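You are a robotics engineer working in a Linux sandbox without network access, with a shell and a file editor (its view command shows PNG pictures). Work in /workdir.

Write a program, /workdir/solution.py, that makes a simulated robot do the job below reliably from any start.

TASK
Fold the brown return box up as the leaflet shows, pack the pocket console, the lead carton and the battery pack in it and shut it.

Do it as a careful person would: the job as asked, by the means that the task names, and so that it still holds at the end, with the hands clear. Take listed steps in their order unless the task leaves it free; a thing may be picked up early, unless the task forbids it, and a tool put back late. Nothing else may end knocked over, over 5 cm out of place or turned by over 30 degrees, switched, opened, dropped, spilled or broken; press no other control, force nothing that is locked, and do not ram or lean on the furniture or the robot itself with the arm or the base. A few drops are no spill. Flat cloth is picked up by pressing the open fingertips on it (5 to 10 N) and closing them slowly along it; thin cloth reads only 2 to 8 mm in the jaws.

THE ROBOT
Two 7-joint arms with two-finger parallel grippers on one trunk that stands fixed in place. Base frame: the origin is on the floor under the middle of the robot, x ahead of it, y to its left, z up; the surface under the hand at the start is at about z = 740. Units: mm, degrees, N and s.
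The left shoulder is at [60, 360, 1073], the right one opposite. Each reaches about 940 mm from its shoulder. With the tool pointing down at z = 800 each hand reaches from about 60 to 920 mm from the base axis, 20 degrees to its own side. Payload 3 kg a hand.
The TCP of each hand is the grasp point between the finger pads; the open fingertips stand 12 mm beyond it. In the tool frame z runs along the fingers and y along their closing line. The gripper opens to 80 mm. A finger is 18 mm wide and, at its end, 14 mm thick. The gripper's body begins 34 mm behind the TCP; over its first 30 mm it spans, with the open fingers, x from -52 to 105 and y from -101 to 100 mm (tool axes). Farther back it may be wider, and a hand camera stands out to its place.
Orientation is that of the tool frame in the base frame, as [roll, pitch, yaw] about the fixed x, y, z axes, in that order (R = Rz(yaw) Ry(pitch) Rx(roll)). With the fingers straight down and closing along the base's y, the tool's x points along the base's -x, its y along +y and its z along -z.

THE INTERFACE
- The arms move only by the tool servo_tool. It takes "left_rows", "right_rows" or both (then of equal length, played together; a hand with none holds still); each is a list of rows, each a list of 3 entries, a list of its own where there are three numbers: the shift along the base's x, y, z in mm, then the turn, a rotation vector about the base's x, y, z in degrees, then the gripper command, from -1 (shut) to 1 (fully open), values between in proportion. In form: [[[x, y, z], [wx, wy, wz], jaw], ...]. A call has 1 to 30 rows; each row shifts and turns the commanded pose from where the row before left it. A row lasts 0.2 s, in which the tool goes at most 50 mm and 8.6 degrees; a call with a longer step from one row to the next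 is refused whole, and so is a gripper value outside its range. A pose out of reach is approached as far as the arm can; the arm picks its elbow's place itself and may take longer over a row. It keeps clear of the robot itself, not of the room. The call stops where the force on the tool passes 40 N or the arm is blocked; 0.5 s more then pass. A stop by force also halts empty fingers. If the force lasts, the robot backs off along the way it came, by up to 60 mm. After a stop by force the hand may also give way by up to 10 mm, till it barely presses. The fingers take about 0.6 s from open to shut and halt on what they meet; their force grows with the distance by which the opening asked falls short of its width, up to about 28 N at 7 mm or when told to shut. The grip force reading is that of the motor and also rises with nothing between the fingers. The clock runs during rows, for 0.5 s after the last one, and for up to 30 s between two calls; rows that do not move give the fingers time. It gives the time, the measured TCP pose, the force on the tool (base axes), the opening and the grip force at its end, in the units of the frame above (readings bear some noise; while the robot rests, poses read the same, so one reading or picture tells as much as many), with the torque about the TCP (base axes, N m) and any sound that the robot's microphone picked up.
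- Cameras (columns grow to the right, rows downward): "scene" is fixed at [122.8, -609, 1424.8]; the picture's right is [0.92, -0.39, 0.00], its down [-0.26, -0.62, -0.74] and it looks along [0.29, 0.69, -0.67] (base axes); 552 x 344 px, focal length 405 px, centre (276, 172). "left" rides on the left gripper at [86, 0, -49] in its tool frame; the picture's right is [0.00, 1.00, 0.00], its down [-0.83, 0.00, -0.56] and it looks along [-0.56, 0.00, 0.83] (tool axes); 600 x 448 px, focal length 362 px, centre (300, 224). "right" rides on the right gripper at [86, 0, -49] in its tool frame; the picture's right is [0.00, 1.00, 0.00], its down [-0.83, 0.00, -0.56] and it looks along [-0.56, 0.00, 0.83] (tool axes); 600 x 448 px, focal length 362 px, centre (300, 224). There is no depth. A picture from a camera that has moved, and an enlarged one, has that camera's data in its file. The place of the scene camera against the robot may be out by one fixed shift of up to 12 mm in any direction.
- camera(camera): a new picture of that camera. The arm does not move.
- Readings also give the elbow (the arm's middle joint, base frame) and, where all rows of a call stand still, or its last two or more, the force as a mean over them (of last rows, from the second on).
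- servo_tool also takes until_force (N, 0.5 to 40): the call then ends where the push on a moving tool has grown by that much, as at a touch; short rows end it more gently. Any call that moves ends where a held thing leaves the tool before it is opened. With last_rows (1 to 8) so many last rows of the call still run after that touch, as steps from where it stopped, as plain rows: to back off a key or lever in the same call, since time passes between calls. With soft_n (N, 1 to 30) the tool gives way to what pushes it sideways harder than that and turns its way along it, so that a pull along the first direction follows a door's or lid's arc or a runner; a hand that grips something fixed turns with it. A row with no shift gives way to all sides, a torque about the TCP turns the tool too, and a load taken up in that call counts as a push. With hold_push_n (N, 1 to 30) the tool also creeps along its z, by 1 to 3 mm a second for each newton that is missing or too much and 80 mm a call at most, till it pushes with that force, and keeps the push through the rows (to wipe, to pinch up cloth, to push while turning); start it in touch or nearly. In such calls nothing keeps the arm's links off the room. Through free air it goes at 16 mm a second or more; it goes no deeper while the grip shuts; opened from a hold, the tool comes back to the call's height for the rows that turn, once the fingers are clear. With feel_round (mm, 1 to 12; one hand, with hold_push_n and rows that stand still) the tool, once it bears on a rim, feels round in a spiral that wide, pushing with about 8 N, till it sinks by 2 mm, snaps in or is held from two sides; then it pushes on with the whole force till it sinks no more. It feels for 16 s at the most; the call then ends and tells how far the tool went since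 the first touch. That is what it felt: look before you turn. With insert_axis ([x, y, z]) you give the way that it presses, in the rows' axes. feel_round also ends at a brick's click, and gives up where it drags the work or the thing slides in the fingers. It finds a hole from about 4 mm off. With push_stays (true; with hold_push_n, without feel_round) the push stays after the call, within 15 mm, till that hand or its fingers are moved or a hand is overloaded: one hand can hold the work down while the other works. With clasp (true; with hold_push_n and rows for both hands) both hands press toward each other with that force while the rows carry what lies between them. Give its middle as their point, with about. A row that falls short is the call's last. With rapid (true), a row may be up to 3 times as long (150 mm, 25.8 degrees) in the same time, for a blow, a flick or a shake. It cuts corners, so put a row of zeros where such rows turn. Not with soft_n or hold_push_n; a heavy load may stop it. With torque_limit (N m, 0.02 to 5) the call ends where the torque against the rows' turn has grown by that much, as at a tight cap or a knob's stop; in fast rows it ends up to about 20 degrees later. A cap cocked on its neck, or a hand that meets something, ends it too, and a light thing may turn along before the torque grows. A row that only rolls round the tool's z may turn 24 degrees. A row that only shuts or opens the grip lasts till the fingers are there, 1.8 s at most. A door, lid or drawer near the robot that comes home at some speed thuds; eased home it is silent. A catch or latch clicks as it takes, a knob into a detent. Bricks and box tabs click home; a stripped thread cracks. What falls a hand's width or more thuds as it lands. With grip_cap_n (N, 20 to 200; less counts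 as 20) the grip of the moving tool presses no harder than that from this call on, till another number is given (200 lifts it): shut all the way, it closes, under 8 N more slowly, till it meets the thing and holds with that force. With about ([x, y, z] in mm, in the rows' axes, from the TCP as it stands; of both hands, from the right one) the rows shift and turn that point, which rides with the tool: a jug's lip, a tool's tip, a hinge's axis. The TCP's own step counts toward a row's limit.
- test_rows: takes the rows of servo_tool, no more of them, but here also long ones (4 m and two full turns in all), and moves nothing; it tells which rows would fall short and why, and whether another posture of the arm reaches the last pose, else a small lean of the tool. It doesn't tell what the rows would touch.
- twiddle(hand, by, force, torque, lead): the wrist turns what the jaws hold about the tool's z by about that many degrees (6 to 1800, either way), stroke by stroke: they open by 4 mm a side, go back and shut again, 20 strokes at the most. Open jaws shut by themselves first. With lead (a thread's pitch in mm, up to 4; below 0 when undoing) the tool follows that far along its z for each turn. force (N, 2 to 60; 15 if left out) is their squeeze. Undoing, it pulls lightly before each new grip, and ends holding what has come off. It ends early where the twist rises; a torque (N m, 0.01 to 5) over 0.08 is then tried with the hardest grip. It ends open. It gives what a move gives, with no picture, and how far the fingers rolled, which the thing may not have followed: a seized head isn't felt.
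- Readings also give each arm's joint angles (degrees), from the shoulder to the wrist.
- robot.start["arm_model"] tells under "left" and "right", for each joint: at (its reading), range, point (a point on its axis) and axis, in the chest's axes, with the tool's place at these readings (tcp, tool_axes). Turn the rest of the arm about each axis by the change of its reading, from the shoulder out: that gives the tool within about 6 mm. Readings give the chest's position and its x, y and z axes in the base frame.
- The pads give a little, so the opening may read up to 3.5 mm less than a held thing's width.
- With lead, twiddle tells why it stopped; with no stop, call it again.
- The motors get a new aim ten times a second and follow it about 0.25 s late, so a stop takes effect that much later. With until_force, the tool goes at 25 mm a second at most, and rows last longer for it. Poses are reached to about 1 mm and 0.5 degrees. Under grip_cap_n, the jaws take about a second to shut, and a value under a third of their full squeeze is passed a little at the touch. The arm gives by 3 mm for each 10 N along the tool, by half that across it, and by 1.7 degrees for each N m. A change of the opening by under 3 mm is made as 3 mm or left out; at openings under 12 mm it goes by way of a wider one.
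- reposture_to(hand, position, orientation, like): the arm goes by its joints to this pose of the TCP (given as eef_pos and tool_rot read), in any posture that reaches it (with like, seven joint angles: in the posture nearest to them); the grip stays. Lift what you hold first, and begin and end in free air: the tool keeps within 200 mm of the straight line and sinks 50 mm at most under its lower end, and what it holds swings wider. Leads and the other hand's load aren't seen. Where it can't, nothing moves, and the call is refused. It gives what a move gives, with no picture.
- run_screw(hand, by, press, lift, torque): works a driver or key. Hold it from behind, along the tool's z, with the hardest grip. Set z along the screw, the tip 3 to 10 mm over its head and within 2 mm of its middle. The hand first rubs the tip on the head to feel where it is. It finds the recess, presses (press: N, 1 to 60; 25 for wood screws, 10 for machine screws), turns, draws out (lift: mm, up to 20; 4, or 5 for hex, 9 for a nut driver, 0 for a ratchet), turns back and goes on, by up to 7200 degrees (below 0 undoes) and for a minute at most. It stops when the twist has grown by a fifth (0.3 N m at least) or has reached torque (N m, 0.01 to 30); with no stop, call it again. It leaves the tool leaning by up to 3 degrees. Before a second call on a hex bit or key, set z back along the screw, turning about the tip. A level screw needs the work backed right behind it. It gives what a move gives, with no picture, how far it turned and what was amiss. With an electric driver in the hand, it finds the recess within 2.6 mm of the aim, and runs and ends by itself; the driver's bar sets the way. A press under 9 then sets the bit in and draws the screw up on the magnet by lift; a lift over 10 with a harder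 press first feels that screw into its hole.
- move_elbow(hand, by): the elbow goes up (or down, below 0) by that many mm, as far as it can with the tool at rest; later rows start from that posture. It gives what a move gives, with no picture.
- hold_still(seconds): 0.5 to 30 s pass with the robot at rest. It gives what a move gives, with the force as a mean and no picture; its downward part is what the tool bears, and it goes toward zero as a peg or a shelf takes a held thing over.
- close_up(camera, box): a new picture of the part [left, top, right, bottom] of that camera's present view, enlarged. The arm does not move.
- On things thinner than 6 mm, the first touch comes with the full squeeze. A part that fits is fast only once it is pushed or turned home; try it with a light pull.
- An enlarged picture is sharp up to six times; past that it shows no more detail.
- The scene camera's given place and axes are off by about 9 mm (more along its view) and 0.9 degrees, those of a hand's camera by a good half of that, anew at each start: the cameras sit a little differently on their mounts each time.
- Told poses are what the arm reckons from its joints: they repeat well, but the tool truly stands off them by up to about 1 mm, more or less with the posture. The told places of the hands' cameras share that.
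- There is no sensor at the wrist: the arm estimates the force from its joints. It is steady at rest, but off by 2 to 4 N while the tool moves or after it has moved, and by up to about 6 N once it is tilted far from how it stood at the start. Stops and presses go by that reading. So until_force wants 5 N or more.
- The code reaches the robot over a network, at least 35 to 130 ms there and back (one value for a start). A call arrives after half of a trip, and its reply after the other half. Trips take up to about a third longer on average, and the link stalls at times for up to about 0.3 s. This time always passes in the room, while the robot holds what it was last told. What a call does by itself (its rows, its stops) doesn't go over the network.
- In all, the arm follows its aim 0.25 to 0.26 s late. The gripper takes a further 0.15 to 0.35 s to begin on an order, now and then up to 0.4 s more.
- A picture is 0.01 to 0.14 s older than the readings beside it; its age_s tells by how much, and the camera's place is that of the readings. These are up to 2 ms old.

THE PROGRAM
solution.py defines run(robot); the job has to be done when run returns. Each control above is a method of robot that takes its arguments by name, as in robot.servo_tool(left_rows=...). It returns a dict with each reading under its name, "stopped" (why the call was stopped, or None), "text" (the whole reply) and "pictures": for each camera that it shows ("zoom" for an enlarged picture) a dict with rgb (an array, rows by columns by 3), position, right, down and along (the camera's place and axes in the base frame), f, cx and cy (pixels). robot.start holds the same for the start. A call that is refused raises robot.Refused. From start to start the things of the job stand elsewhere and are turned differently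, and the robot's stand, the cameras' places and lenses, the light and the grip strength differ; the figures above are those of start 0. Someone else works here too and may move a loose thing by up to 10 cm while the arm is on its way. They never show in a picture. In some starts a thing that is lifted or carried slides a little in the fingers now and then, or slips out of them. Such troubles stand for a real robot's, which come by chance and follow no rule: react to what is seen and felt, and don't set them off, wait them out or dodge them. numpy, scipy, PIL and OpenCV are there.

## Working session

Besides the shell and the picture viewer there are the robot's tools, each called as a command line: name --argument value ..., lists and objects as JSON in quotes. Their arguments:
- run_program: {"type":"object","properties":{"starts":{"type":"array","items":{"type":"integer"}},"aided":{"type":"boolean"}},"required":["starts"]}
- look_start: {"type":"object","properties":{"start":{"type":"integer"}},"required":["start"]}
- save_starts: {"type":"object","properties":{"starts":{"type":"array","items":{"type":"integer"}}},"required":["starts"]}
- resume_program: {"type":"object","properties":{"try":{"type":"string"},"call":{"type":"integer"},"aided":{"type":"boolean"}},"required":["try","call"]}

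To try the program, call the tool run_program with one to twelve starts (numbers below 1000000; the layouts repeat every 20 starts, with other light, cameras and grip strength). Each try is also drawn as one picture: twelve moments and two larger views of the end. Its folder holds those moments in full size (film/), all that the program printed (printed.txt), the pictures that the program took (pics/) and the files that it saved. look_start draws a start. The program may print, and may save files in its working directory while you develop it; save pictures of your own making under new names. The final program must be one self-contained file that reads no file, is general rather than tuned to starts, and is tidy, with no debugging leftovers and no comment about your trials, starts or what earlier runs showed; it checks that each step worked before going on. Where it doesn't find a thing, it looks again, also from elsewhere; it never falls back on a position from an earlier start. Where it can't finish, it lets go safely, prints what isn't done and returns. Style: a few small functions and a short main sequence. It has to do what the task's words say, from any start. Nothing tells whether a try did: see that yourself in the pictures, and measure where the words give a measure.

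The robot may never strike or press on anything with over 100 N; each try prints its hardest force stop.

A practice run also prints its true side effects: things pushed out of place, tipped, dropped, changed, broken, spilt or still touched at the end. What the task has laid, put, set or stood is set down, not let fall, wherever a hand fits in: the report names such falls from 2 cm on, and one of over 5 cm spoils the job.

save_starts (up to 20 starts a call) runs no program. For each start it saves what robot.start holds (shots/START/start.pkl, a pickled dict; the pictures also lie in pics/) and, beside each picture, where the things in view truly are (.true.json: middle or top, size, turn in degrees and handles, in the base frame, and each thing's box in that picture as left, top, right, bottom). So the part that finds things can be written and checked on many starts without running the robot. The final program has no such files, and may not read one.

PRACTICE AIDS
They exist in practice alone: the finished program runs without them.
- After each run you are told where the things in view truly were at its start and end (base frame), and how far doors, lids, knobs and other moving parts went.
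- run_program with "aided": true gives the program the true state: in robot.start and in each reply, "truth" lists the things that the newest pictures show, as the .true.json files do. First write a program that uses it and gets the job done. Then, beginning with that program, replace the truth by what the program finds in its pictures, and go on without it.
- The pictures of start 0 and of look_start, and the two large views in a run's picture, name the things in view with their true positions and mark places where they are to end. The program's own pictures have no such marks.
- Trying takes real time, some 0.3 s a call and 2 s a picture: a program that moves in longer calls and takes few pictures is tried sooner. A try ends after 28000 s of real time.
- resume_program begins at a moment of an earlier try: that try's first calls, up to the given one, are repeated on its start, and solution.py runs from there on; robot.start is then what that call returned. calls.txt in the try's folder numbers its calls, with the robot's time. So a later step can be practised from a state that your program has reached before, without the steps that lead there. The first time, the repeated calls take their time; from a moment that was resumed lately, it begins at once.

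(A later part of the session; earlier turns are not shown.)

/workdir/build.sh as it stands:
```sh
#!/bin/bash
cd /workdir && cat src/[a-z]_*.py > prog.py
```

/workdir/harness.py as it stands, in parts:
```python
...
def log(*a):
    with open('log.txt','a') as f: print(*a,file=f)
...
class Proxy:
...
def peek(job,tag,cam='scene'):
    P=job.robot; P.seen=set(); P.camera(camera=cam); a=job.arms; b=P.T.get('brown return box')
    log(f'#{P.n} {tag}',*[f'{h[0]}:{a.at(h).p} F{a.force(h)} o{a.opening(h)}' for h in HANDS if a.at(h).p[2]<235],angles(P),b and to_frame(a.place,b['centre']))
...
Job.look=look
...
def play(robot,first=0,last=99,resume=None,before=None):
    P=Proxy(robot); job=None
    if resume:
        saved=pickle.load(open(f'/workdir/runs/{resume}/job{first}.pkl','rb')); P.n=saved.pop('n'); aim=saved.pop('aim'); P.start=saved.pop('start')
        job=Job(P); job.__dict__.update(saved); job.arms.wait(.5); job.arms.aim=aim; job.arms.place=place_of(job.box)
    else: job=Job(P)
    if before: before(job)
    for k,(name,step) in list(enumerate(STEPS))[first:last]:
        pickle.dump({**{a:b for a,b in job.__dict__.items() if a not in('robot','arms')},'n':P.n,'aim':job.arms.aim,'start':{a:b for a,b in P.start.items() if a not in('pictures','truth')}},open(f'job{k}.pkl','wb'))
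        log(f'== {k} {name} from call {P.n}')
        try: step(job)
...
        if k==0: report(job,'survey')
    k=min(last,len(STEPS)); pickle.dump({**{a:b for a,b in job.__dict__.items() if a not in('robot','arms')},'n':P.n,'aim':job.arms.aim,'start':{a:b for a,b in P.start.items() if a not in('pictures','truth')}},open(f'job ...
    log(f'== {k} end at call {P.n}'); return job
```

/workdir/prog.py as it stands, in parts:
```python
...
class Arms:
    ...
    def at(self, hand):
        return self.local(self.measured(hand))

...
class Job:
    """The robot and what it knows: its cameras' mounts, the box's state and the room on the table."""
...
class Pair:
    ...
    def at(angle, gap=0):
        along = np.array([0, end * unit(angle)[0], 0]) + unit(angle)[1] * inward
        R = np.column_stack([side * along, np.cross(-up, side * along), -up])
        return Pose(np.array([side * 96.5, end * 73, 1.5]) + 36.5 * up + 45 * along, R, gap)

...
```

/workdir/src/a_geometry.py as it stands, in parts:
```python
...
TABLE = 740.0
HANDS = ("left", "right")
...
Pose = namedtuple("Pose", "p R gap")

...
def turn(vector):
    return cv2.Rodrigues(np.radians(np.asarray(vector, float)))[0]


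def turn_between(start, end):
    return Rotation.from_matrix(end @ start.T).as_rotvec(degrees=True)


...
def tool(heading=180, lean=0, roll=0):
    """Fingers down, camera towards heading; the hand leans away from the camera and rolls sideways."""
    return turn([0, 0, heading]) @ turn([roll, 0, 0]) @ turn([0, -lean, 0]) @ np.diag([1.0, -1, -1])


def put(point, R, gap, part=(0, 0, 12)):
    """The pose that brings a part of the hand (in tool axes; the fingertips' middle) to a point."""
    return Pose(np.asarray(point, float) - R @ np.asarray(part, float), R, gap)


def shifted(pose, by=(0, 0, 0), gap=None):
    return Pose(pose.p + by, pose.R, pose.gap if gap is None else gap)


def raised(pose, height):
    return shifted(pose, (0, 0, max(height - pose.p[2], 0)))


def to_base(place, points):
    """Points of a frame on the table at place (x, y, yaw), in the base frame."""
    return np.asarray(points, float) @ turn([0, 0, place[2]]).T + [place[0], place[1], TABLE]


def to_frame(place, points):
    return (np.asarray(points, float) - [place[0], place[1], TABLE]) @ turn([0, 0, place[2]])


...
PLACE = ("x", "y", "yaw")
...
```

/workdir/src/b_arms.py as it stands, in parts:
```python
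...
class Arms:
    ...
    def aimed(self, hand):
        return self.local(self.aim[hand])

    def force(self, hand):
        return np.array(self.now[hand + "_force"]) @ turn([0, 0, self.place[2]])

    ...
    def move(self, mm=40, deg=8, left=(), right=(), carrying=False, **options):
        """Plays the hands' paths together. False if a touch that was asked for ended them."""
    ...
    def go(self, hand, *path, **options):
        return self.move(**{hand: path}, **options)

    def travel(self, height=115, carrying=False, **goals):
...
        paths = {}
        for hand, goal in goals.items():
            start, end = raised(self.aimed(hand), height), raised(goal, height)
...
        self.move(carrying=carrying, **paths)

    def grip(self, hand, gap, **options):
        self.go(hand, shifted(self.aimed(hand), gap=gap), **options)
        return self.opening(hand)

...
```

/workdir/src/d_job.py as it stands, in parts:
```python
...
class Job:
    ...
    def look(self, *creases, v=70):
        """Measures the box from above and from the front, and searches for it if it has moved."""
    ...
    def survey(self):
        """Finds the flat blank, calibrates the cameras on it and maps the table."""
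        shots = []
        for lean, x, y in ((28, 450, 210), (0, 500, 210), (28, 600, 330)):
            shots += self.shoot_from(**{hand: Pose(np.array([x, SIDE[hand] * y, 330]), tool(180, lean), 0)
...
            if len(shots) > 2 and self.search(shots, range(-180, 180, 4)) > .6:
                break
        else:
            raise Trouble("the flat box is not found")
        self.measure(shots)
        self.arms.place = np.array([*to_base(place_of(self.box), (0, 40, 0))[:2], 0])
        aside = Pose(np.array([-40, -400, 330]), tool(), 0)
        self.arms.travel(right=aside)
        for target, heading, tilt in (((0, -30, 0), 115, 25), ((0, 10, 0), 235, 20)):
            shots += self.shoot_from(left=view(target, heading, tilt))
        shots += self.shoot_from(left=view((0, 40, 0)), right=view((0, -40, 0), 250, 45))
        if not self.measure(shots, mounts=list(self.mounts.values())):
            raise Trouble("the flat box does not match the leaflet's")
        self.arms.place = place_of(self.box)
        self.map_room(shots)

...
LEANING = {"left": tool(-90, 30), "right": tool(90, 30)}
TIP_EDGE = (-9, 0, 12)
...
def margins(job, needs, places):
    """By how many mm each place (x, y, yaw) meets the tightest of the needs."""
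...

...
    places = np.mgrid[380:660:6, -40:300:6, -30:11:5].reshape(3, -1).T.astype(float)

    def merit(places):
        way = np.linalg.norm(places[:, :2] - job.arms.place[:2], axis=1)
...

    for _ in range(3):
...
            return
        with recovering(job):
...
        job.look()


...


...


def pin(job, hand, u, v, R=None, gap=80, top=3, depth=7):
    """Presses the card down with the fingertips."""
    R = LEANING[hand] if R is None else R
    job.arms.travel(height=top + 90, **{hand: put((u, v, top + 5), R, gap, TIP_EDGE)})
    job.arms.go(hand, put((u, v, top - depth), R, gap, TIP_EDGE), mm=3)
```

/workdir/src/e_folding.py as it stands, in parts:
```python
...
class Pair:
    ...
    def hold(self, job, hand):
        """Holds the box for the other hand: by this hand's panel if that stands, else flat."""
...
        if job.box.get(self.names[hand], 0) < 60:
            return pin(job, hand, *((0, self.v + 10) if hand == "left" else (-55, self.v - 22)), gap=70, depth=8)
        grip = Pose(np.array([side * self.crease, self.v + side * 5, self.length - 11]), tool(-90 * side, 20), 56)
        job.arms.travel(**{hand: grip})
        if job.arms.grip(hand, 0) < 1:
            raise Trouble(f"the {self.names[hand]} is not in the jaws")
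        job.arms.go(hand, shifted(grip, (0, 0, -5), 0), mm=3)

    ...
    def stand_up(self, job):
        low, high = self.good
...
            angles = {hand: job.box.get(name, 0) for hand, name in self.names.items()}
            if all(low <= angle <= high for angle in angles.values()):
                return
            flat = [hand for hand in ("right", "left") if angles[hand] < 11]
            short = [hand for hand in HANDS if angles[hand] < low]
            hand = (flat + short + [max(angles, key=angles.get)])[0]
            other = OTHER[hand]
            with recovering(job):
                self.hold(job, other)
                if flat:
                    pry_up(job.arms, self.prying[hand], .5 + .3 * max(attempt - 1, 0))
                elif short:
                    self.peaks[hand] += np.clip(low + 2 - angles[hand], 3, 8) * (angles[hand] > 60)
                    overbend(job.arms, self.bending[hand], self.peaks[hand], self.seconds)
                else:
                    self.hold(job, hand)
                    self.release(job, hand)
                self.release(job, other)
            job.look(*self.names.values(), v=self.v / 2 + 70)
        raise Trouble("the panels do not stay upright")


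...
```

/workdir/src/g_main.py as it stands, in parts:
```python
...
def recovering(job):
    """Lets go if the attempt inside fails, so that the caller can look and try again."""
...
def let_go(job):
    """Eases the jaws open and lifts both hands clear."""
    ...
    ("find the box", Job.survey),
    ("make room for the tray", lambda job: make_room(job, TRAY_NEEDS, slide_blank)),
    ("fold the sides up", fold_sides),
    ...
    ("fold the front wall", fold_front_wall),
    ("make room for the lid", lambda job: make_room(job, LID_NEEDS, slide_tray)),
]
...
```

```bash
cd /workdir && ./l
```

```text
/workdir/runs/053_start36
== 0 find the box from call 0
#14 t17 survey [475. 180.  24.] err[ 0.8 -0.6  0.5] F3 
== 1 make room for the tray from call 14
#20 t33  look [470. 114.  -6.] err[-0.5 -0.2  0.3] F21 
#26 t46  look [465. 113. -10.] err[-0.2 -0.5  0.2] F19 
#32 t60  look [463. 113. -11.] err[-0.3 -0.8  0.5] F18 
== 2 fold the sides up from call 32
  #35 right hand out of reach, approached as far as the arm can: row 13 (row 13: the arm would meet the other arm; short by 8.0 mm and 8.0 degrees) right joints allow a turn about the tool's z of: [0.0, -150.0] <fold_sid
    J [24.1, 27.3, 3.2, 135.8, 74.5, 28.6, 34.9] [22.7, 9.5, 37.3, 139.8, 1.5, 27.9, 90.6]
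PRINT Looking again: the right hand fell short
  #37 CLOSE hands 0 table 26 <fold_sides:658/stand_up:642/recovering:758/let_go:767>
  #38 CLOSE hands 0 table 182 <fold_sides:658/stand_up:642/recovering:758/let_go:765/grip:223>
  #39 CLOSE hands 0 table 182 <fold_sides:658/stand_up:642/recovering:758/let_go:767>
  #40 CLOSE hands 0 table 216 <fold_sides:658/stand_up:653/look:426/shoot_from:404/travel:220>
#42 t80  look [463. 113. -12.] err[-0.4 -0.5  0.4] F17 
  #45 right hand out of reach, approached as far as the arm can: row 11 (row 11: the arm would meet the other arm; short by 5.0 mm and 4.0 degrees) right joints allow a turn about the tool's z of: [0.0, -120.0] <fold_sid
    J [24.6, 27.3, 2.6, 135.8, 74.6, 28.8, 34.7] [24.0, 7.2, 32.3, 137.9, -5.4, 35.6, 75.4]
PRINT Looking again: the right hand fell short
  #47 CLOSE hands 0 table 26 <fold_sides:658/stand_up:642/recovering:758/let_go:767>
  #48 CLOSE hands 0 table 201 <fold_sides:658/stand_up:642/recovering:758/let_go:765/grip:223>
  #49 CLOSE hands 0 table 201 <fold_sides:658/stand_up:642/recovering:758/let_go:767>
  #50 CLOSE hands 0 table 216 <fold_sides:658/stand_up:653/look:426/shoot_from:404/travel:220>
#52 t98  look [463. 113. -12.] err[-0.3 -0.6  0.4] F19 
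  #55 right hand out of reach, approached as far as the arm can: row 11 (row 11: the arm would meet the other arm; short by 8.0 mm and 7.0 degrees) right joints allow a turn about the tool's z of: [0.0, -110.0] <fold_sid
    J [25.0, 27.3, 2.4, 135.7, 74.8, 29.0, 34.8] [26.9, 6.9, 29.2, 137.5, -4.7, 36.5, 72.1]
PRINT Looking again: the right hand fell short
  #57 CLOSE hands 0 table 26 <fold_sides:658/stand_up:642/recovering:758/let_go:767>
  #58 CLOSE hands 0 table 204 <fold_sides:658/stand_up:642/recovering:758/let_go:765/grip:223>
  #59 CLOSE hands 0 table 204 <fold_sides:658/stand_up:642/recovering:758/let_go:767>
  #60 CLOSE hands 0 table 216 <fold_sides:658/stand_up:653/look:426/shoot_from:404/travel:220>
#62 t117  look [463. 113. -12.] err[-0.2 -0.5  0.4] F17 
  #65 right hand out of reach, approached as far as the arm can: row 11 (row 11: the arm would meet the other arm; short by 7.0 mm and 6.0 degrees) right joints allow a turn about the tool's z of: [0.0, -110.0] <fold_sid
    J [25.7, 27.3, 1.7, 135.6, 75.1, 29.3, 34.7] [29.3, 6.9, 26.9, 137.4, -4.4, 36.5, 72.7]
PRINT Looking again: the right hand fell short
  #67 CLOSE hands 0 table 26 <fold_sides:658/stand_up:642/recovering:758/let_go:767>
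  #68 CLOSE hands 0 table 203 <fold_sides:658/stand_up:642/recovering:758/let_go:765/grip:223>
  #69 CLOSE hands 0 table 203 <fold_sides:658/stand_up:642/recovering:758/let_go:767>
  #70 CLOSE hands 0 table 216 <fold_sides:658/stand_up:653/look:426/shoot_from:404/travel:220>
#72 t136  look [463. 114. -12.] err[ 0.  -0.5  0.4] F19 
  #75 right hand out of reach, approached as far as the arm can: row 11 (row 11: the arm would meet the other arm; short by 6.0 mm and 5.0 degrees) right joints allow a turn about the tool's z of: [0.0, -110.0] <fold_sid
    J [26.3, 27.4, 1.1, 135.4, 75.1, 29.4, 34.9] [31.4, 6.7, 25.0, 137.6, -3.7, 36.0, 73.3]
PRINT Looking again: the right hand fell short
  #77 CLOSE hands 0 table 26 <fold_sides:658/stand_up:642/recovering:758/let_go:767>
  #78 CLOSE hands 0 table 203 <fold_sides:658/stand_up:642/recovering:758/let_go:765/grip:223>
  #79 CLOSE hands 0 table 203 <fold_sides:658/stand_up:642/recovering:758/let_go:767>
  #80 CLOSE hands 0 table 216 <fold_sides:658/stand_up:653/look:426/shoot_from:404/travel:220>
#82 t154  look [463. 114. -12.] err[-0.  -0.4  0.4] F15 
  #85 right hand out of reach, approached as far as the arm can: row 11 (row 11: the arm would meet the other arm; short by 7.0 mm and 6.0 degrees) right joints allow a turn about the tool's z of: [0.0, -110.0] <fold_sid
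    J [26.5, 27.4, 0.8, 135.4, 75.4, 29.7, 34.6] [33.4, 6.8, 22.9, 137.5, -3.4, 36.1, 72.7]
PRINT Looking again: the right hand fell short
  #87 CLOSE hands 0 table 26 <fold_sides:658/stand_up:642/recovering:758/let_go:767>
  #88 CLOSE hands 0 table 202 <fold_sides:658/stand_up:642/recovering:758/let_go:765/grip:223>
  #89 CLOSE hands 0 table 202 <fold_sides:658/stand_up:642/recovering:758/let_go:767>
  #90 CLOSE hands 0 table 216 <fold_sides:658/stand_up:653/look:426/shoot_from:404/travel:220>
#92 t173  look [463. 113. -12.] err[-0.  -0.6  0.4] F15 
  #95 right hand out of reach, approached as far as the arm can: row 11 (row 11: the arm would meet the other arm; short by 9.0 mm and 7.0 degrees) right joints allow a turn about the tool's z of: [0.0, -110.0] <fold_sid
    J [26.6, 27.4, 0.9, 135.4, 75.3, 29.6, 34.8] [35.0, 6.6, 21.2, 137.2, -3.7, 36.7, 70.8]
PRINT Looking again: the right hand fell short
  #97 CLOSE hands 0 table 26 <fold_sides:658/stand_up:642/recovering:758/let_go:767>
  #98 CLOSE hands 0 table 204 <fold_sides:658/stand_up:642/recovering:758/let_go:765/grip:223>
  #99 CLOSE hands 0 table 204 <fold_sides:658/stand_up:642/recovering:758/let_go:767>
  #100 CLOSE hands 0 table 216 <fold_sides:658/stand_up:653/look:426/shoot_from:404/travel:220>
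#102 t192  look [463. 114. -12.] err[-0.  -0.3  0.4] F17 
  #105 right hand out of reach, approached as far as the arm can: row 11 (row 11: the arm would meet the other arm; short by 8.0 mm and 7.0 degrees) right joints allow a turn about the tool's z of: [0.0, -110.0] <fold_si
    J [26.7, 27.4, 0.7, 135.4, 75.3, 29.6, 34.9] [36.4, 6.5, 19.8, 137.4, -3.5, 36.5, 71.5]
PRINT Looking again: the right hand fell short
  #107 CLOSE hands 0 table 26 <fold_sides:658/stand_up:642/recovering:758/let_go:767>
  #108 CLOSE hands 0 table 203 <fold_sides:658/stand_up:642/recovering:758/let_go:765/grip:223>
  #109 CLOSE hands 0 table 203 <fold_sides:658/stand_up:642/recovering:758/let_go:767>
  #110 CLOSE hands 0 table 216 <fold_sides:658/stand_up:653/look:426/shoot_from:404/travel:220>
#112 t211  look [463. 113. -12.] err[-0.  -0.6  0.4] F13 
  #115 right hand out of reach, approached as far as the arm can: row 11 (row 11: the arm would meet the other arm; short by 9.0 mm and 8.0 degrees) right joints allow a turn about the tool's z of: [0.0, -110.0] <fold_si
    J [26.8, 27.5, 0.9, 135.3, 75.6, 29.4, 34.9] [37.7, 6.3, 18.5, 137.3, -3.2, 36.9, 70.2]
PRINT Looking again: the right hand fell short
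  #117 CLOSE hands 0 table 26 <fold_sides:658/stand_up:642/recovering:758/let_go:767>
  #118 CLOSE hands 0 table 204 <fold_sides:658/stand_up:642/recovering:758/let_go:765/grip:223>
  #119 CLOSE hands 0 table 204 <fold_sides:658/stand_up:642/recovering:758/let_go:767>
  #120 CLOSE hands 0 table 216 <fold_sides:658/stand_up:653/look:426/shoot_from:404/travel:220>
#122 t229  look [463. 114. -12.] err[-0.1 -0.5  0.4] F15 
FAILED the panels do not stay upright
```

```bash
cd /workdir && python3 - <<'E'
s=open('src/b_arms.py').read()
i=s.index('    def travel('); j=s.index('    def grip(')
s=s[:i]+'''    def travel(self, height=115, carrying=False, **goals):
        """Up to a height, across and down to the goals. A hand turns on its own side of the other."""
        paths = {}
        for hand, goal in goals.items():
            start, end = raised(self.aimed(hand), height), raised(goal, height)
            spin, side = np.linalg.norm(turn_between(start.R, end.R)), SIDE[hand]
            paths[hand] = [start, end, goal]
            if spin > 40:
                fence = side * self.aimed(OTHER[hand]).p[1] + 270
                if len(goals) == 2:
                    fence = (fence + side * start.p[1]) / 2
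                spot = (start.p + end.p) / 2
                spot[1] = side * max(side * spot[1], fence)
                turns = [start.R] * int(side * start.p[1] < fence) + [tool()] * int(spin > 100) + [end.R]
                paths[hand][1:1] = [Pose(spot, R, end.gap) for R in turns]
        self.move(carrying=carrying, **paths)

'''+s[j:]
open('src/b_arms.py','w').write(s)
s=open('src/a_geometry.py').read()
s=s.replace('HANDS = ("left", "right")\n','HANDS = ("left", "right")\nSIDE = {"left": 1, "right": -1}\nOTHER = {"left": "right", "right": "left"}\n')
open('src/a_geometry.py','w').write(s)
s=open('src/d_job.py').read()
i=s.index('def make_room'); j=s.index('def pin(')
s=s[:i]+'''def make_room(job, needs, slide):
    """Slides the box to where a stage can be done, unless it lies well enough."""
    places = np.mgrid[380:660:6, -40:300:6, -30:11:5].reshape(3, -1).T.astype(float)

    def merit(places):
        way = np.linalg.norm(places[:, :2] - job.arms.place[:2], axis=1)
        return np.minimum(margins(job, needs, places), 16) - .4 * abs(places[:, 2] + 5) - .03 * way

    for _ in range(3):
        merits = merit(places)
        if merit(job.arms.place[None])[0] > merits.max() - 4:
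            return
        with recovering(job):
            slide(job, np.linspace(job.arms.place, places[merits.argmax()], 7))
            job.arms.place = places[merits.argmax()]
            job.box.update(zip(PLACE, job.arms.place))
        job.look()


def slide_blank(job, way):
    """Moves the flat blank along a way of places, under the fingertips of both hands."""
    spots, paths = {"left": (0, 150, -3), "right": (0, -70, -3)}, {}
    for hand, spot in spots.items():
        R = turn([0, 0, -way[0][2]]) @ LEANING[hand]
        paths[hand] = [put(to_frame(way[0], to_base(place, spot)), R, 0, TIP_EDGE) for place in way]
    job.arms.travel(**{hand: shifted(path[0], (0, 0, 12)) for hand, path in paths.items()})
    job.arms.move(mm=3, **{hand: path[:1] for hand, path in paths.items()})
    job.arms.move(mm=10, **paths)


def slide_tray(job, way):
    """Moves the tray along a way of places, by its front wall."""
    grip = Pose(np.array([0, -73, 42]), tool(), 40)
    job.arms.travel(right=grip)
    job.arms.grip("right", 0)
    job.arms.go("right", *(Pose(to_frame(way[0], to_base(place, grip.p)), tool(180 + place[2] - way[0][2]), 0)
                           for place in way), mm=12, deg=3)
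    job.arms.grip("right", 40)


'''+s[j:]
s=s.replace('''Pose(np.array([x, side * y, 330]), tool(180, lean), 0)
                                        for hand, side in zip(HANDS, (1, -1))})''','''Pose(np.array([x, SIDE[hand] * y, 330]), tool(180, lean), 0)
                                        for hand in HANDS})''')
open('src/d_job.py','w').write(s)
s=open('src/e_folding.py').read()
s=s.replace('side = 1 if hand == "left" else -1','side = SIDE[hand]').replace('HANDS[hand == "left"]','OTHER[hand]')
s=s.replace('for attempt in range(9):','for attempt in range(8):')
open('src/e_folding.py','w').write(s)
s=open('src/g_main.py').read()
s=s.replace('TRAY_NEEDS)','TRAY_NEEDS, slide_blank)').replace('LID_NEEDS)','LID_NEEDS, slide_tray)')
open('src/g_main.py','w').write(s)
s=open('harness.py').read()
s=s.replace("prog.print=lambda *a:(log('PRINT',*a),print(*a))","""TROUBLES=[0,2]
def _print(*a):
    log('PRINT',*a); TROUBLES[0]+=1
    if TROUBLES[0]>=TROUBLES[1]: raise SystemExit
prog.print=_print""")
s=s.replace("        except (Trouble,robot.Refused) as e: log('FAILED',e); let_go(job); return job","        except (Trouble,robot.Refused) as e: log('FAILED',e); return job\n        except SystemExit: peek(job,'gave up'); return job")
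open('harness.py','w').write(s)
E
sed -i 's/cut -c1-${1:-220} $d\/log.txt/cut -c1-${1:-220} $d\/log.txt | head -${2:-60}/' l; ./build.sh; python3 -c "import harness"
```

```text
(no output)
```

run_program --starts '[36]' --aided true

```text
start 36: the program ran to its end; ended at 96 s after 43 calls; force stops 1, the hardest at 43 N; side effects: parcel is still touched; picture: runs/054_start36/film.png
truly, at the start (base frame, mm): brown return box middle [474.0, 181.0, 741.0], turned 23.0 degrees; pocket console middle [527.0, -152.0, 757.0], turned -179.0 degrees; brown return box inside top [474.0, 182.0, 743.0], turned 23.0 degrees; lead carton middle [525.0, -242.0, 758.0], turned 174.0 degrees; battery pack middle [522.0, -327.0, 756.0], turned -176.0 degrees; order board middle [525.0, -232.0, 744.0], turned 178.0 degrees; brown return box right side middle [586.0, 229.0, 741.0], turned to 0.0 degrees (shut 90.0, open 0.0); brown return box front wall middle [515.0, 87.0, 741.0], turned to -0.0 degrees (shut 90.0, open 0.0); brown return box back wall middle [434.0, 274.0, 741.0], turned to -0.0 degrees (shut 90.0, open 0.0); brown return box wall top middle [527.0, 60.0, 741.0], turned to -0.0 degrees (shut 90.0, open 0.0); brown return box right back ear middle [546.0, 323.0, 741.0], turned to 0.0 degrees (shut 90.0, open 0.0); brown return box right front ear middle [627.0, 135.0, 741.0], turned to -0.0 degrees (shut 90.0, open 0.0); brown return box inner wall middle [538.0, 34.0, 741.0], turned to -0.0 degrees (shut 90.0, open 0.0); yellow cloth middle [749.0, -314.0, 766.0], its own corners [[750.0, -332.0, 741.0], [741.0, -208.0, 741.0], [727.0, -393.0, 755.0], [770.0, -427.0, 741.0]], 20% lying open; red power lead middle [576.0,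 -524.0, 743.0]; brown return box left back ear middle [322.0, 225.0, 741.0], turned to 0.0 degrees (shut 90.0, open 0.0)
truly, at the end (base frame, mm): brown return box middle [437.0, 114.0, 741.0], turned -21.0 degrees; pocket console middle [527.0, -152.0, 757.0], turned -178.0 degrees; brown return box inside top [437.0, 115.0, 743.0], turned -21.0 degrees; lead carton middle [524.0, -242.0, 758.0], turned 175.0 degrees; battery pack middle [522.0, -327.0, 756.0], turned -175.0 degrees; brown return box back wall middle [473.0, 209.0, 741.0], turned to 0.0 degrees (shut 90.0, open 0.0); brown return box front wall middle [401.0, 18.0, 742.0], turned to 0.0 degrees (shut 90.0, open 0.0); brown return box left side middle [322.0, 157.0, 742.0], turned to 0.0 degrees (shut 90.0, open 0.0); brown return box right side middle [551.0, 71.0, 742.0], turned to 0.0 degrees (shut 90.0, open 0.0); brown return box wall top middle [391.0, -9.0, 742.0], turned to -0.0 degrees (shut 90.0, open 0.0); brown return box left back ear middle [358.0, 252.0, 742.0], turned to 0.0 degrees (shut 90.0, open 0.0); brown return box right back ear middle [587.0, 166.0, 742.0], turned to 0.0 degrees (shut 90.0, open 0.0); brown return box left front ear middle [286.0, 61.0, 742.0], turned to 0.0 degrees (shut 90.0, open 0.0); brown return box right front ear middle [515.0, -25.0, 742.0], turned to 0.0 degrees (shut 90.0, open 0.0); brown return box inner wall middle [381.0, -36.0, 742.0], turned to -0.0 degrees (shut 90.0, open 0.0); brown return box lid middle [507.0, 300.0, 741.0], turned to -0.0 degrees (shut 90.0, open 0.0)
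truly, parts that move: brown return box right side turns from 90 (shut) to 0 (open) degrees: 0 at the start, 0 to 0 on the way, 0 at the end; brown return box front wall turns from 90 (shut) to 0 (open) degrees: -0 at the start, -0 to -0 on the way, 0 at the end; brown return box back wall turns from 90 (shut) to 0 (open) degrees: -0 at the start, -0 to -0 on the way, 0 at the end; brown return box wall top turns from 90 (shut) to 0 (open) degrees: -0 at the start, -0 to -0 on the way, -0 at the end; brown return box right back ear turns from 90 (shut) to 0 (open) degrees: 0 at the start, 0 to 0 on the way, 0 at the end; brown return box right front ear turns from 90 (shut) to 0 (open) degrees: -0 at the start, -0 to -0 on the way, 0 at the end; brown return box inner wall turns from 90 (shut) to 0 (open) degrees: -0 at the start, -0 to -0 on the way, -0 at the end; brown return box left back ear turns from 90 (shut) to 0 (open) degrees: 0 at the start, 0 to 0 on the way, 0 at the end
```

```bash
cd /workdir && ./l
```

```text
/workdir/runs/054_start36
== 0 find the box from call 0
#14 t18 survey [475. 180.  24.] err[ 0.9 -0.6  0.5] F3 
== 1 make room for the tray from call 14
  #18 left joints allow a turn about the tool's z of: [330.0, -90.0] right joints allow a turn about the tool's z of: [50.0, -360.0] stopped in row 9 (left hand): the force on the tool passed its limit at 43 N (the readi
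PRINT Looking again: a move was stopped: stopped in row 9 (left hand): the force on the tool passed its limit at 43 N (the readings are from after the stop); the commanded pose is now the measured one
  #23 CLOSE hands 0 table 216 <make_room:553/look:436/shoot_from:414/travel:230>
#26 t47  look [469. 155.   9.] err[ 0.3 -0.1  0.2] F17 
#33 t66  look [441. 113. -16.] err[0.2 0.2 0. ] F21 
#39 t83  look [436. 114. -21.] err[-0.1 -0.3  0.4] F26 
== 2 fold the sides up from call 39
  #42 right hand out of reach, approached as far as the arm can: row 24 (row 24: joint 4 at its end (1 is at the shoulder); short by 1.0 mm and 5.0 degrees) right joints allow a turn about the tool's z of: [30.0, -290.0]
    J [21.9, 26.0, 6.1, 138.5, 68.4, 29.4, 32.3] [11.5, -44.2, 62.4, 173.8, 89.9, 40.7, 82.5]
PRINT Looking again: the right hand fell short
#43 gave up l:[ 0.1  7.8 17.6] F[-6.4 -1.7 25.7] o69.4 r:[-123.  -259.4  171.7] F[ 0.6 -1.3  0.4] o0.0  [0.9 0.7 1. ]
```

```bash
cd /workdir && cat > solution.py <<'E'
import sys; sys.path.insert(0,'/workdir')
from harness import *
def run(robot):
    P=Proxy(robot); job=Job(P); a=job.arms
    def true():
        P.camera(camera='scene'); b=P.T['brown return box']; return np.array([*b['centre'][:2],b['yaw']])
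    a.place=true(); d=1
    a.travel(right=Pose(np.array([0,-330,300.]),tool(),0))
    for tag,R,gap,part,depth in (('upright',tool(),0,(0,0,12),4),('upright2',tool(),0,(0,0,12),2),('open',tool(),60,(0,0,12),4),('roll',tool(180,0,20),0,(0,14,12),4),('lean',LEANING['left'],0,TIP_EDGE,4),('lean2',LEANING['left'],0,TIP_EDGE,2)):
        for way in ((0,60),(0,-60)):
            p=lambda z,k=0:put((way[0]*k,50+way[1]*k,z),R,gap,part)
            a.travel(left=p(8),height=30); a.go('left',p(3-depth),mm=2); f0=a.force('left')
            a.go('left',p(3-depth,1),mm=6); f1=a.force('left'); q=a.at('left').p-p(3-depth,1).p; a.go('left',p(20,1))
            t=true(); log(tag,way,'F',f0,f1,'lag',q,'moved',to_frame(a.place,[*t[:2],740])[:2],t[2]-a.place[2]); a.place=t
E
```

```text
(no output)
```

run_program --starts '[10]' --aided true

```text
start 10: the program ran to its end; ended at 80 s after 62 calls; force stops 0; side effects: none; picture: runs/055_start10/film.png
truly, at the start (base frame, mm): brown return box middle [516.0, 75.0, 741.0], turned -23.0 degrees; pocket console middle [592.0, -257.0, 757.0], turned 128.0 degrees; brown return box inside top [517.0, 76.0, 743.0], turned -23.0 degrees; lead carton middle [518.0, -309.0, 758.0], turned 121.0 degrees; battery pack middle [448.0, -357.0, 756.0], turned 131.0 degrees; order board middle [526.0, -303.0, 744.0], turned 125.0 degrees; brown return box left front ear middle [364.0, 28.0, 741.0], turned to -0.0 degrees (shut 90.0, open 0.0); brown return box left side middle [404.0, 122.0, 741.0], turned to 0.0 degrees (shut 90.0, open 0.0); brown return box front wall middle [476.0, -19.0, 741.0], turned to -0.0 degrees (shut 90.0, open 0.0); brown return box wall top middle [465.0, -46.0, 741.0], turned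 to -0.0 degrees (shut 90.0, open 0.0); brown return box inner wall middle [454.0, -72.0, 741.0], turned to -0.0 degrees (shut 90.0, open 0.0); brown return box left back ear middle [444.0, 216.0, 741.0], turned to 0.0 degrees (shut 90.0, open 0.0); red power lead middle [626.0, -624.0, 743.0]; brown return box back wall middle [556.0, 169.0, 741.0], turned to -0.0 degrees (shut 90.0, open 0.0); brown return box right front ear middle [589.0, -67.0, 741.0], turned to -0.0 degrees (shut 90.0, open 0.0); brown return box right side middle [629.0, 27.0, 741.0], turned to 0.0 degrees (shut 90.0, open 0.0)
truly, at the end (base frame, mm): brown return box middle [530.0, 71.0, 742.0], turned -23.0 degrees; pocket console middle [592.0, -257.0, 757.0], turned 128.0 degrees; brown return box inside top [531.0, 72.0, 743.0], turned -23.0 degrees; lead carton middle [518.0, -309.0, 758.0], turned 121.0 degrees; battery pack middle [448.0, -357.0, 756.0], turned 131.0 degrees; brown return box back wall middle [571.0, 165.0, 742.0], turned to -0.0 degrees (shut 90.0, open 0.0); brown return box left side middle [418.0, 120.0, 742.0], turned to 0.0 degrees (shut 90.0, open 0.0); brown return box right side middle [642.0, 22.0, 742.0], turned to 0.0 degrees (shut 90.0, open 0.0); brown return box left back ear middle [459.0, 213.0, 742.0], turned to 0.0 degrees (shut 90.0, open 0.0); brown return box front wall middle [489.0, -23.0, 742.0], turned to 0.0 degrees (shut 90.0, open 0.0); brown return box right back ear middle [682.0, 116.0, 742.0], turned to 0.0 degrees (shut 90.0, open 0.0); brown return box lid middle [609.0, 254.0, 741.0], turned to -0.0 degrees (shut 90.0, open 0.0); brown return box wall top middle [478.0, -49.0, 742.0], turned to -0.0 degrees (shut 90.0, open 0.0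); brown return box left front ear middle [377.0, 26.0, 742.0], turned to 0.0 degrees (shut 90.0, open 0.0); brown return box right front ear middle [601.0, -72.0, 742.0], turned to 0.0 degrees (shut 90.0, open 0.0); brown return box inner wall middle [466.0, -75.0, 742.0], turned to -0.0 degrees (shut 90.0, open 0.0)
truly, parts that move: brown return box left front ear turns from 90 (shut) to 0 (open) degrees: -0 at the start, -0 to -0 on the way, 0 at the end; brown return box left side turns from 90 (shut) to 0 (open) degrees: 0 at the start, 0 to 0 on the way, 0 at the end; brown return box front wall turns from 90 (shut) to 0 (open) degrees: -0 at the start, -0 to 0.1 on the way, 0 at the end; brown return box wall top turns from 90 (shut) to 0 (open) degrees: -0 at the start, -0 to -0 on the way, -0 at the end; brown return box inner wall turns from 90 (shut) to 0 (open) degrees: -0 at the start, -0 to -0 on the way, -0 at the end; brown return box left back ear turns from 90 (shut) to 0 (open) degrees: 0 at the start, 0 to 0 on the way, 0 at the end; brown return box back wall turns from 90 (shut) to 0 (open) degrees: -0 at the start, -0 to -0 on the way, -0 at the end; brown return box right front ear turns from 90 (shut) to 0 (open) degrees: -0 at the start, -0 to -0 on the way, 0 at the end
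```

```bash
cd /workdir && ./l
```

```text
/workdir/runs/055_start10
upright (0, 60) F [-3.   0.1 12.3] [-0.9 -3.7 11.8] lag [ 0.9 -2.2  4. ] moved [ 0.7 54.6] -1.0
upright (0, -60) F [-5.5  0.2 11.5] [-1.4  4.8 10.2] lag [1.5 1.  3.9] moved [  2.9 -55.6] 1.0
upright2 (0, 60) F [-2.9 -0.6  6.6] [-2.6 -5.   4.6] lag [ 0.4 -1.4  1.9] moved [ 0.2 53.3] -1.0
upright2 (0, -60) F [-2.5  0.3  6.7] [-0.4  1.2  4.9] lag [ 0.8 -1.   2.1] moved [  1.6 -55.1] 0.0
open (0, 60) F [-5.   0.7  9.9] [-1.  -5.1  8.5] lag [ 1.1 -2.3  4. ] moved [ 0.7 35.3] 0.0
open (0, -60) F [-2.9 -1.1 12.7] [-1.3  2.4  9.9] lag [ 1.6 -0.3  4. ] moved [  3.5 -32.4] 0.0
roll (0, 60) F [-4.  -2.  11.4] [-1.1 -6.5 10.2] lag [ 1.  -1.8  3.3] moved [ 0.4 58.2] 0.0
roll (0, -60) F [-5.4 -1.7 11.3] [-2.1  5.2  8.1] lag [0.6 0.6 3.2] moved [  0.5 -57.8] 0.0
lean (0, 60) F [-5.8  0.2 17.1] [-0.1 -6.5 15.7] lag [ 0.7 -2.1  4. ] moved [ 0.7 55. ] 0.0
lean (0, -60) F [-4.8 -1.4 14.4] [-0.5  3.7 11.1] lag [1.6 2.5 4. ] moved [  1.7 -52.9] 0.0
lean2 (0, 60) F [-3.3  0.5  8.6] [-0.1 -4.3  8. ] lag [ 0.3 -0.8  1.9] moved [ 1.3 48.7] 0.0
lean2 (0, -60) F [-3.9 -0.1  9.3] [-2.8  5.   8.6] lag [1.3 1.3 2. ] moved [  2.3 -49.3] 1.0
```

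```bash
cd /workdir && python3 - <<'E'
s=open('src/b_arms.py').read()
s=s.replace('''                spot[1] = side * max(side * spot[1], fence)
''','''                spot[1] = side * max(side * spot[1], fence)
                spot[0] += max(450 - to_base(self.place, spot)[0], 0)
''')
open('src/b_arms.py','w').write(s)
s=open('src/d_job.py').read()
s=s.replace('''{"left": (0, 150, -3), "right": (0, -70, -3)}''','''{"left": (25, 190, -1), "right": (0, -70, -1)}''')
s=s.replace('''        R = turn([0, 0, -way[0][2]]) @ LEANING[hand]
        paths[hand] = [put(to_frame(way[0], to_base(place, spot)), R, 0, TIP_EDGE) for place in way]''','''        R = tool(180 - way[0][2], 0, 15 * SIDE[hand])
        paths[hand] = [put(to_frame(way[0], to_base(place, spot)), R, 0, (0, 14 * SIDE[hand], 12)) for place in way]''')
s=s.replace('''- .4 * abs(places[:, 2] + 5) - .03 * way''','''- .5 * abs(places[:, 2] + 5) - .03 * way''')
s=s.replace('''    for _ in range(3):
        merits = merit(places)
''','''    places = places[margins(job, dict(needs, left=[], right=[], tall=needs["tall"][:1]), places) > -20]
    for _ in range(3):
        merits = merit(places)
''') if 0 else s
open('src/d_job.py','w').write(s)
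E
./build.sh; cat > solution.py <<'E'
import sys; sys.path.insert(0,'/workdir')
from harness import *
def run(robot): play(robot)
E
```

```text
(no output)
```

run_program --starts '[36]' --aided true

```text
start 36: the program ran to its end; ended at 93 s after 45 calls; force stops 0; side effects: none; picture: runs/056_start36/film.png
truly, at the start (base frame, mm): brown return box middle [474.0, 181.0, 741.0], turned 23.0 degrees; pocket console middle [527.0, -152.0, 757.0], turned -179.0 degrees; brown return box inside top [474.0, 182.0, 743.0], turned 23.0 degrees; lead carton middle [525.0, -242.0, 758.0], turned 174.0 degrees; battery pack middle [522.0, -327.0, 756.0], turned -176.0 degrees; order board middle [525.0, -232.0, 744.0], turned 178.0 degrees; brown return box right side middle [586.0, 229.0, 741.0], turned to 0.0 degrees (shut 90.0, open 0.0); brown return box front wall middle [515.0, 87.0, 741.0], turned to -0.0 degrees (shut 90.0, open 0.0); brown return box back wall middle [434.0, 274.0, 741.0], turned to -0.0 degrees (shut 90.0, open 0.0); brown return box wall top middle [527.0, 60.0, 741.0], turned to -0.0 degrees (shut 90.0, open 0.0); brown return box right back ear middle [546.0, 323.0, 741.0], turned to 0.0 degrees (shut 90.0, open 0.0); brown return box right front ear middle [627.0, 135.0, 741.0], turned to -0.0 degrees (shut 90.0, open 0.0); brown return box inner wall middle [538.0, 34.0, 741.0], turned to -0.0 degrees (shut 90.0, open 0.0); yellow cloth middle [749.0, -314.0, 766.0], its own corners [[750.0, -332.0, 741.0], [741.0, -208.0, 741.0], [727.0, -393.0, 755.0], [770.0, -427.0, 741.0]], 20% lying open; red power lead middle [576.0, -524.0, 743.0]; brown return box left back ear middle [322.0, 225.0, 741.0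], turned to 0.0 degrees (shut 90.0, open 0.0)
truly, at the end (base frame, mm): brown return box middle [447.0, 111.0, 742.0], turned -23.0 degrees; pocket console middle [526.0, -152.0, 757.0], turned -178.0 degrees; brown return box inside top [448.0, 113.0, 744.0], turned -23.0 degrees; lead carton middle [524.0, -242.0, 758.0], turned 175.0 degrees; battery pack middle [522.0, -327.0, 756.0], turned -175.0 degrees; brown return box left side middle [337.0, 158.0, 754.0], turned to 25.9 degrees (shut 90.0, open 0.0); brown return box left front ear middle [297.0, 63.0, 754.0], turned to -0.1 degrees (shut 90.0, open 0.0); brown return box back wall middle [487.0, 206.0, 742.0], turned to 0.2 degrees (shut 90.0, open 0.0); brown return box front wall middle [407.0, 17.0, 744.0], turned to 2.1 degrees (shut 90.0, open 0.0); brown return box left back ear middle [376.0, 252.0, 753.0], turned to -0.2 degrees (shut 90.0, open 0.0); brown return box wall top middle [396.0, -9.0, 746.0], turned to 1.2 degrees (shut 90.0, open 0.0); brown return box right side middle [559.0, 64.0, 743.0], turned to 1.2 degrees (shut 90.0, open 0.0); brown return box inner wall middle [385.0, -36.0, 748.0], turned to 0.9 degrees (shut 90.0, open 0.0); brown return box right back ear middle [599.0, 158.0, 742.0], turned to 0.5 degrees (shut 90.0, open 0.0); brown return box right front ear middle [519.0, -31.0, 744.0], turned to 0.1 degrees (shut 90.0, open 0.0); brown return box lid middle [524.0, 295.0, 741.0], turned to 0.3 degrees (shut 90.0, open 0.0)
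truly, parts that move: brown return box right side turns from 90 (shut) to 0 (open) degrees: 0 at the start, 0 to 1.2 on the way, 1.2 at the end; brown return box front wall turns from 90 (shut) to 0 (open) degrees: -0 at the start, -0 to 2.1 on the way, 2.1 at the end; brown return box back wall turns from 90 (shut) to 0 (open) degrees: -0 at the start, -0 to 0.2 on the way, 0.2 at the end; brown return box wall top turns from 90 (shut) to 0 (open) degrees: -0 at the start, -0 to 1.2 on the way, 1.2 at the end; brown return box right back ear turns from 90 (shut) to 0 (open) degrees: 0 at the start, 0 to 0.5 on the way, 0.5 at the end; brown return box right front ear turns from 90 (shut) to 0 (open) degrees: -0 at the start, -0 to 0.1 on the way, 0.1 at the end; brown return box inner wall turns from 90 (shut) to 0 (open) degrees: -0 at the start, -0 to 0.9 on the way, 0.9 at the end; brown return box left back ear turns from 90 (shut) to 0 (open) degrees: 0 at the start, -0.2 to 0 on the way, -0.2 at the end
```

```bash
cd /workdir && ./l
```

```text
/workdir/runs/056_start36
== 0 find the box from call 0
#14 t18 survey [475. 180.  24.] err[ 0.7 -0.6  0.6] F3 
== 1 make room for the tray from call 14
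#20 t34  look [449. 111. -13.] err[-0.2 -0.4  0.4] F9 
#26 t47  look [437. 113. -21.] err[-0.1  0.1  0. ] F11 
#32 t60  look [433. 115. -23.] err[-0.  -0.4 -0.3] F10 
== 2 fold the sides up from call 32
  #45 right hand out of reach, approached as far as the arm can: row 5 (row 5: joint 7 at its end (1 is at the shoulder); short by 29.0 mm and 0.0 degrees) left joints allow a turn about the tool's z of: [260.0, -60.0] r
    J [28.3, -4.1, -4.1, 145.6, 42.8, 46.6, 58.6] [146.5, 47.0, -81.3, 132.1, 90.1, 37.7, 119.0]
  #45 CLOSE hands 0 table 26 <fold_sides:686/stand_up:681/look:437/shoot_from:415/travel:231>
#45 t92  look [433. 115. -23.] err[-14.    3.6  -0.3] F26 ns=26(0) front=2
FAILED the right hand fell short
```

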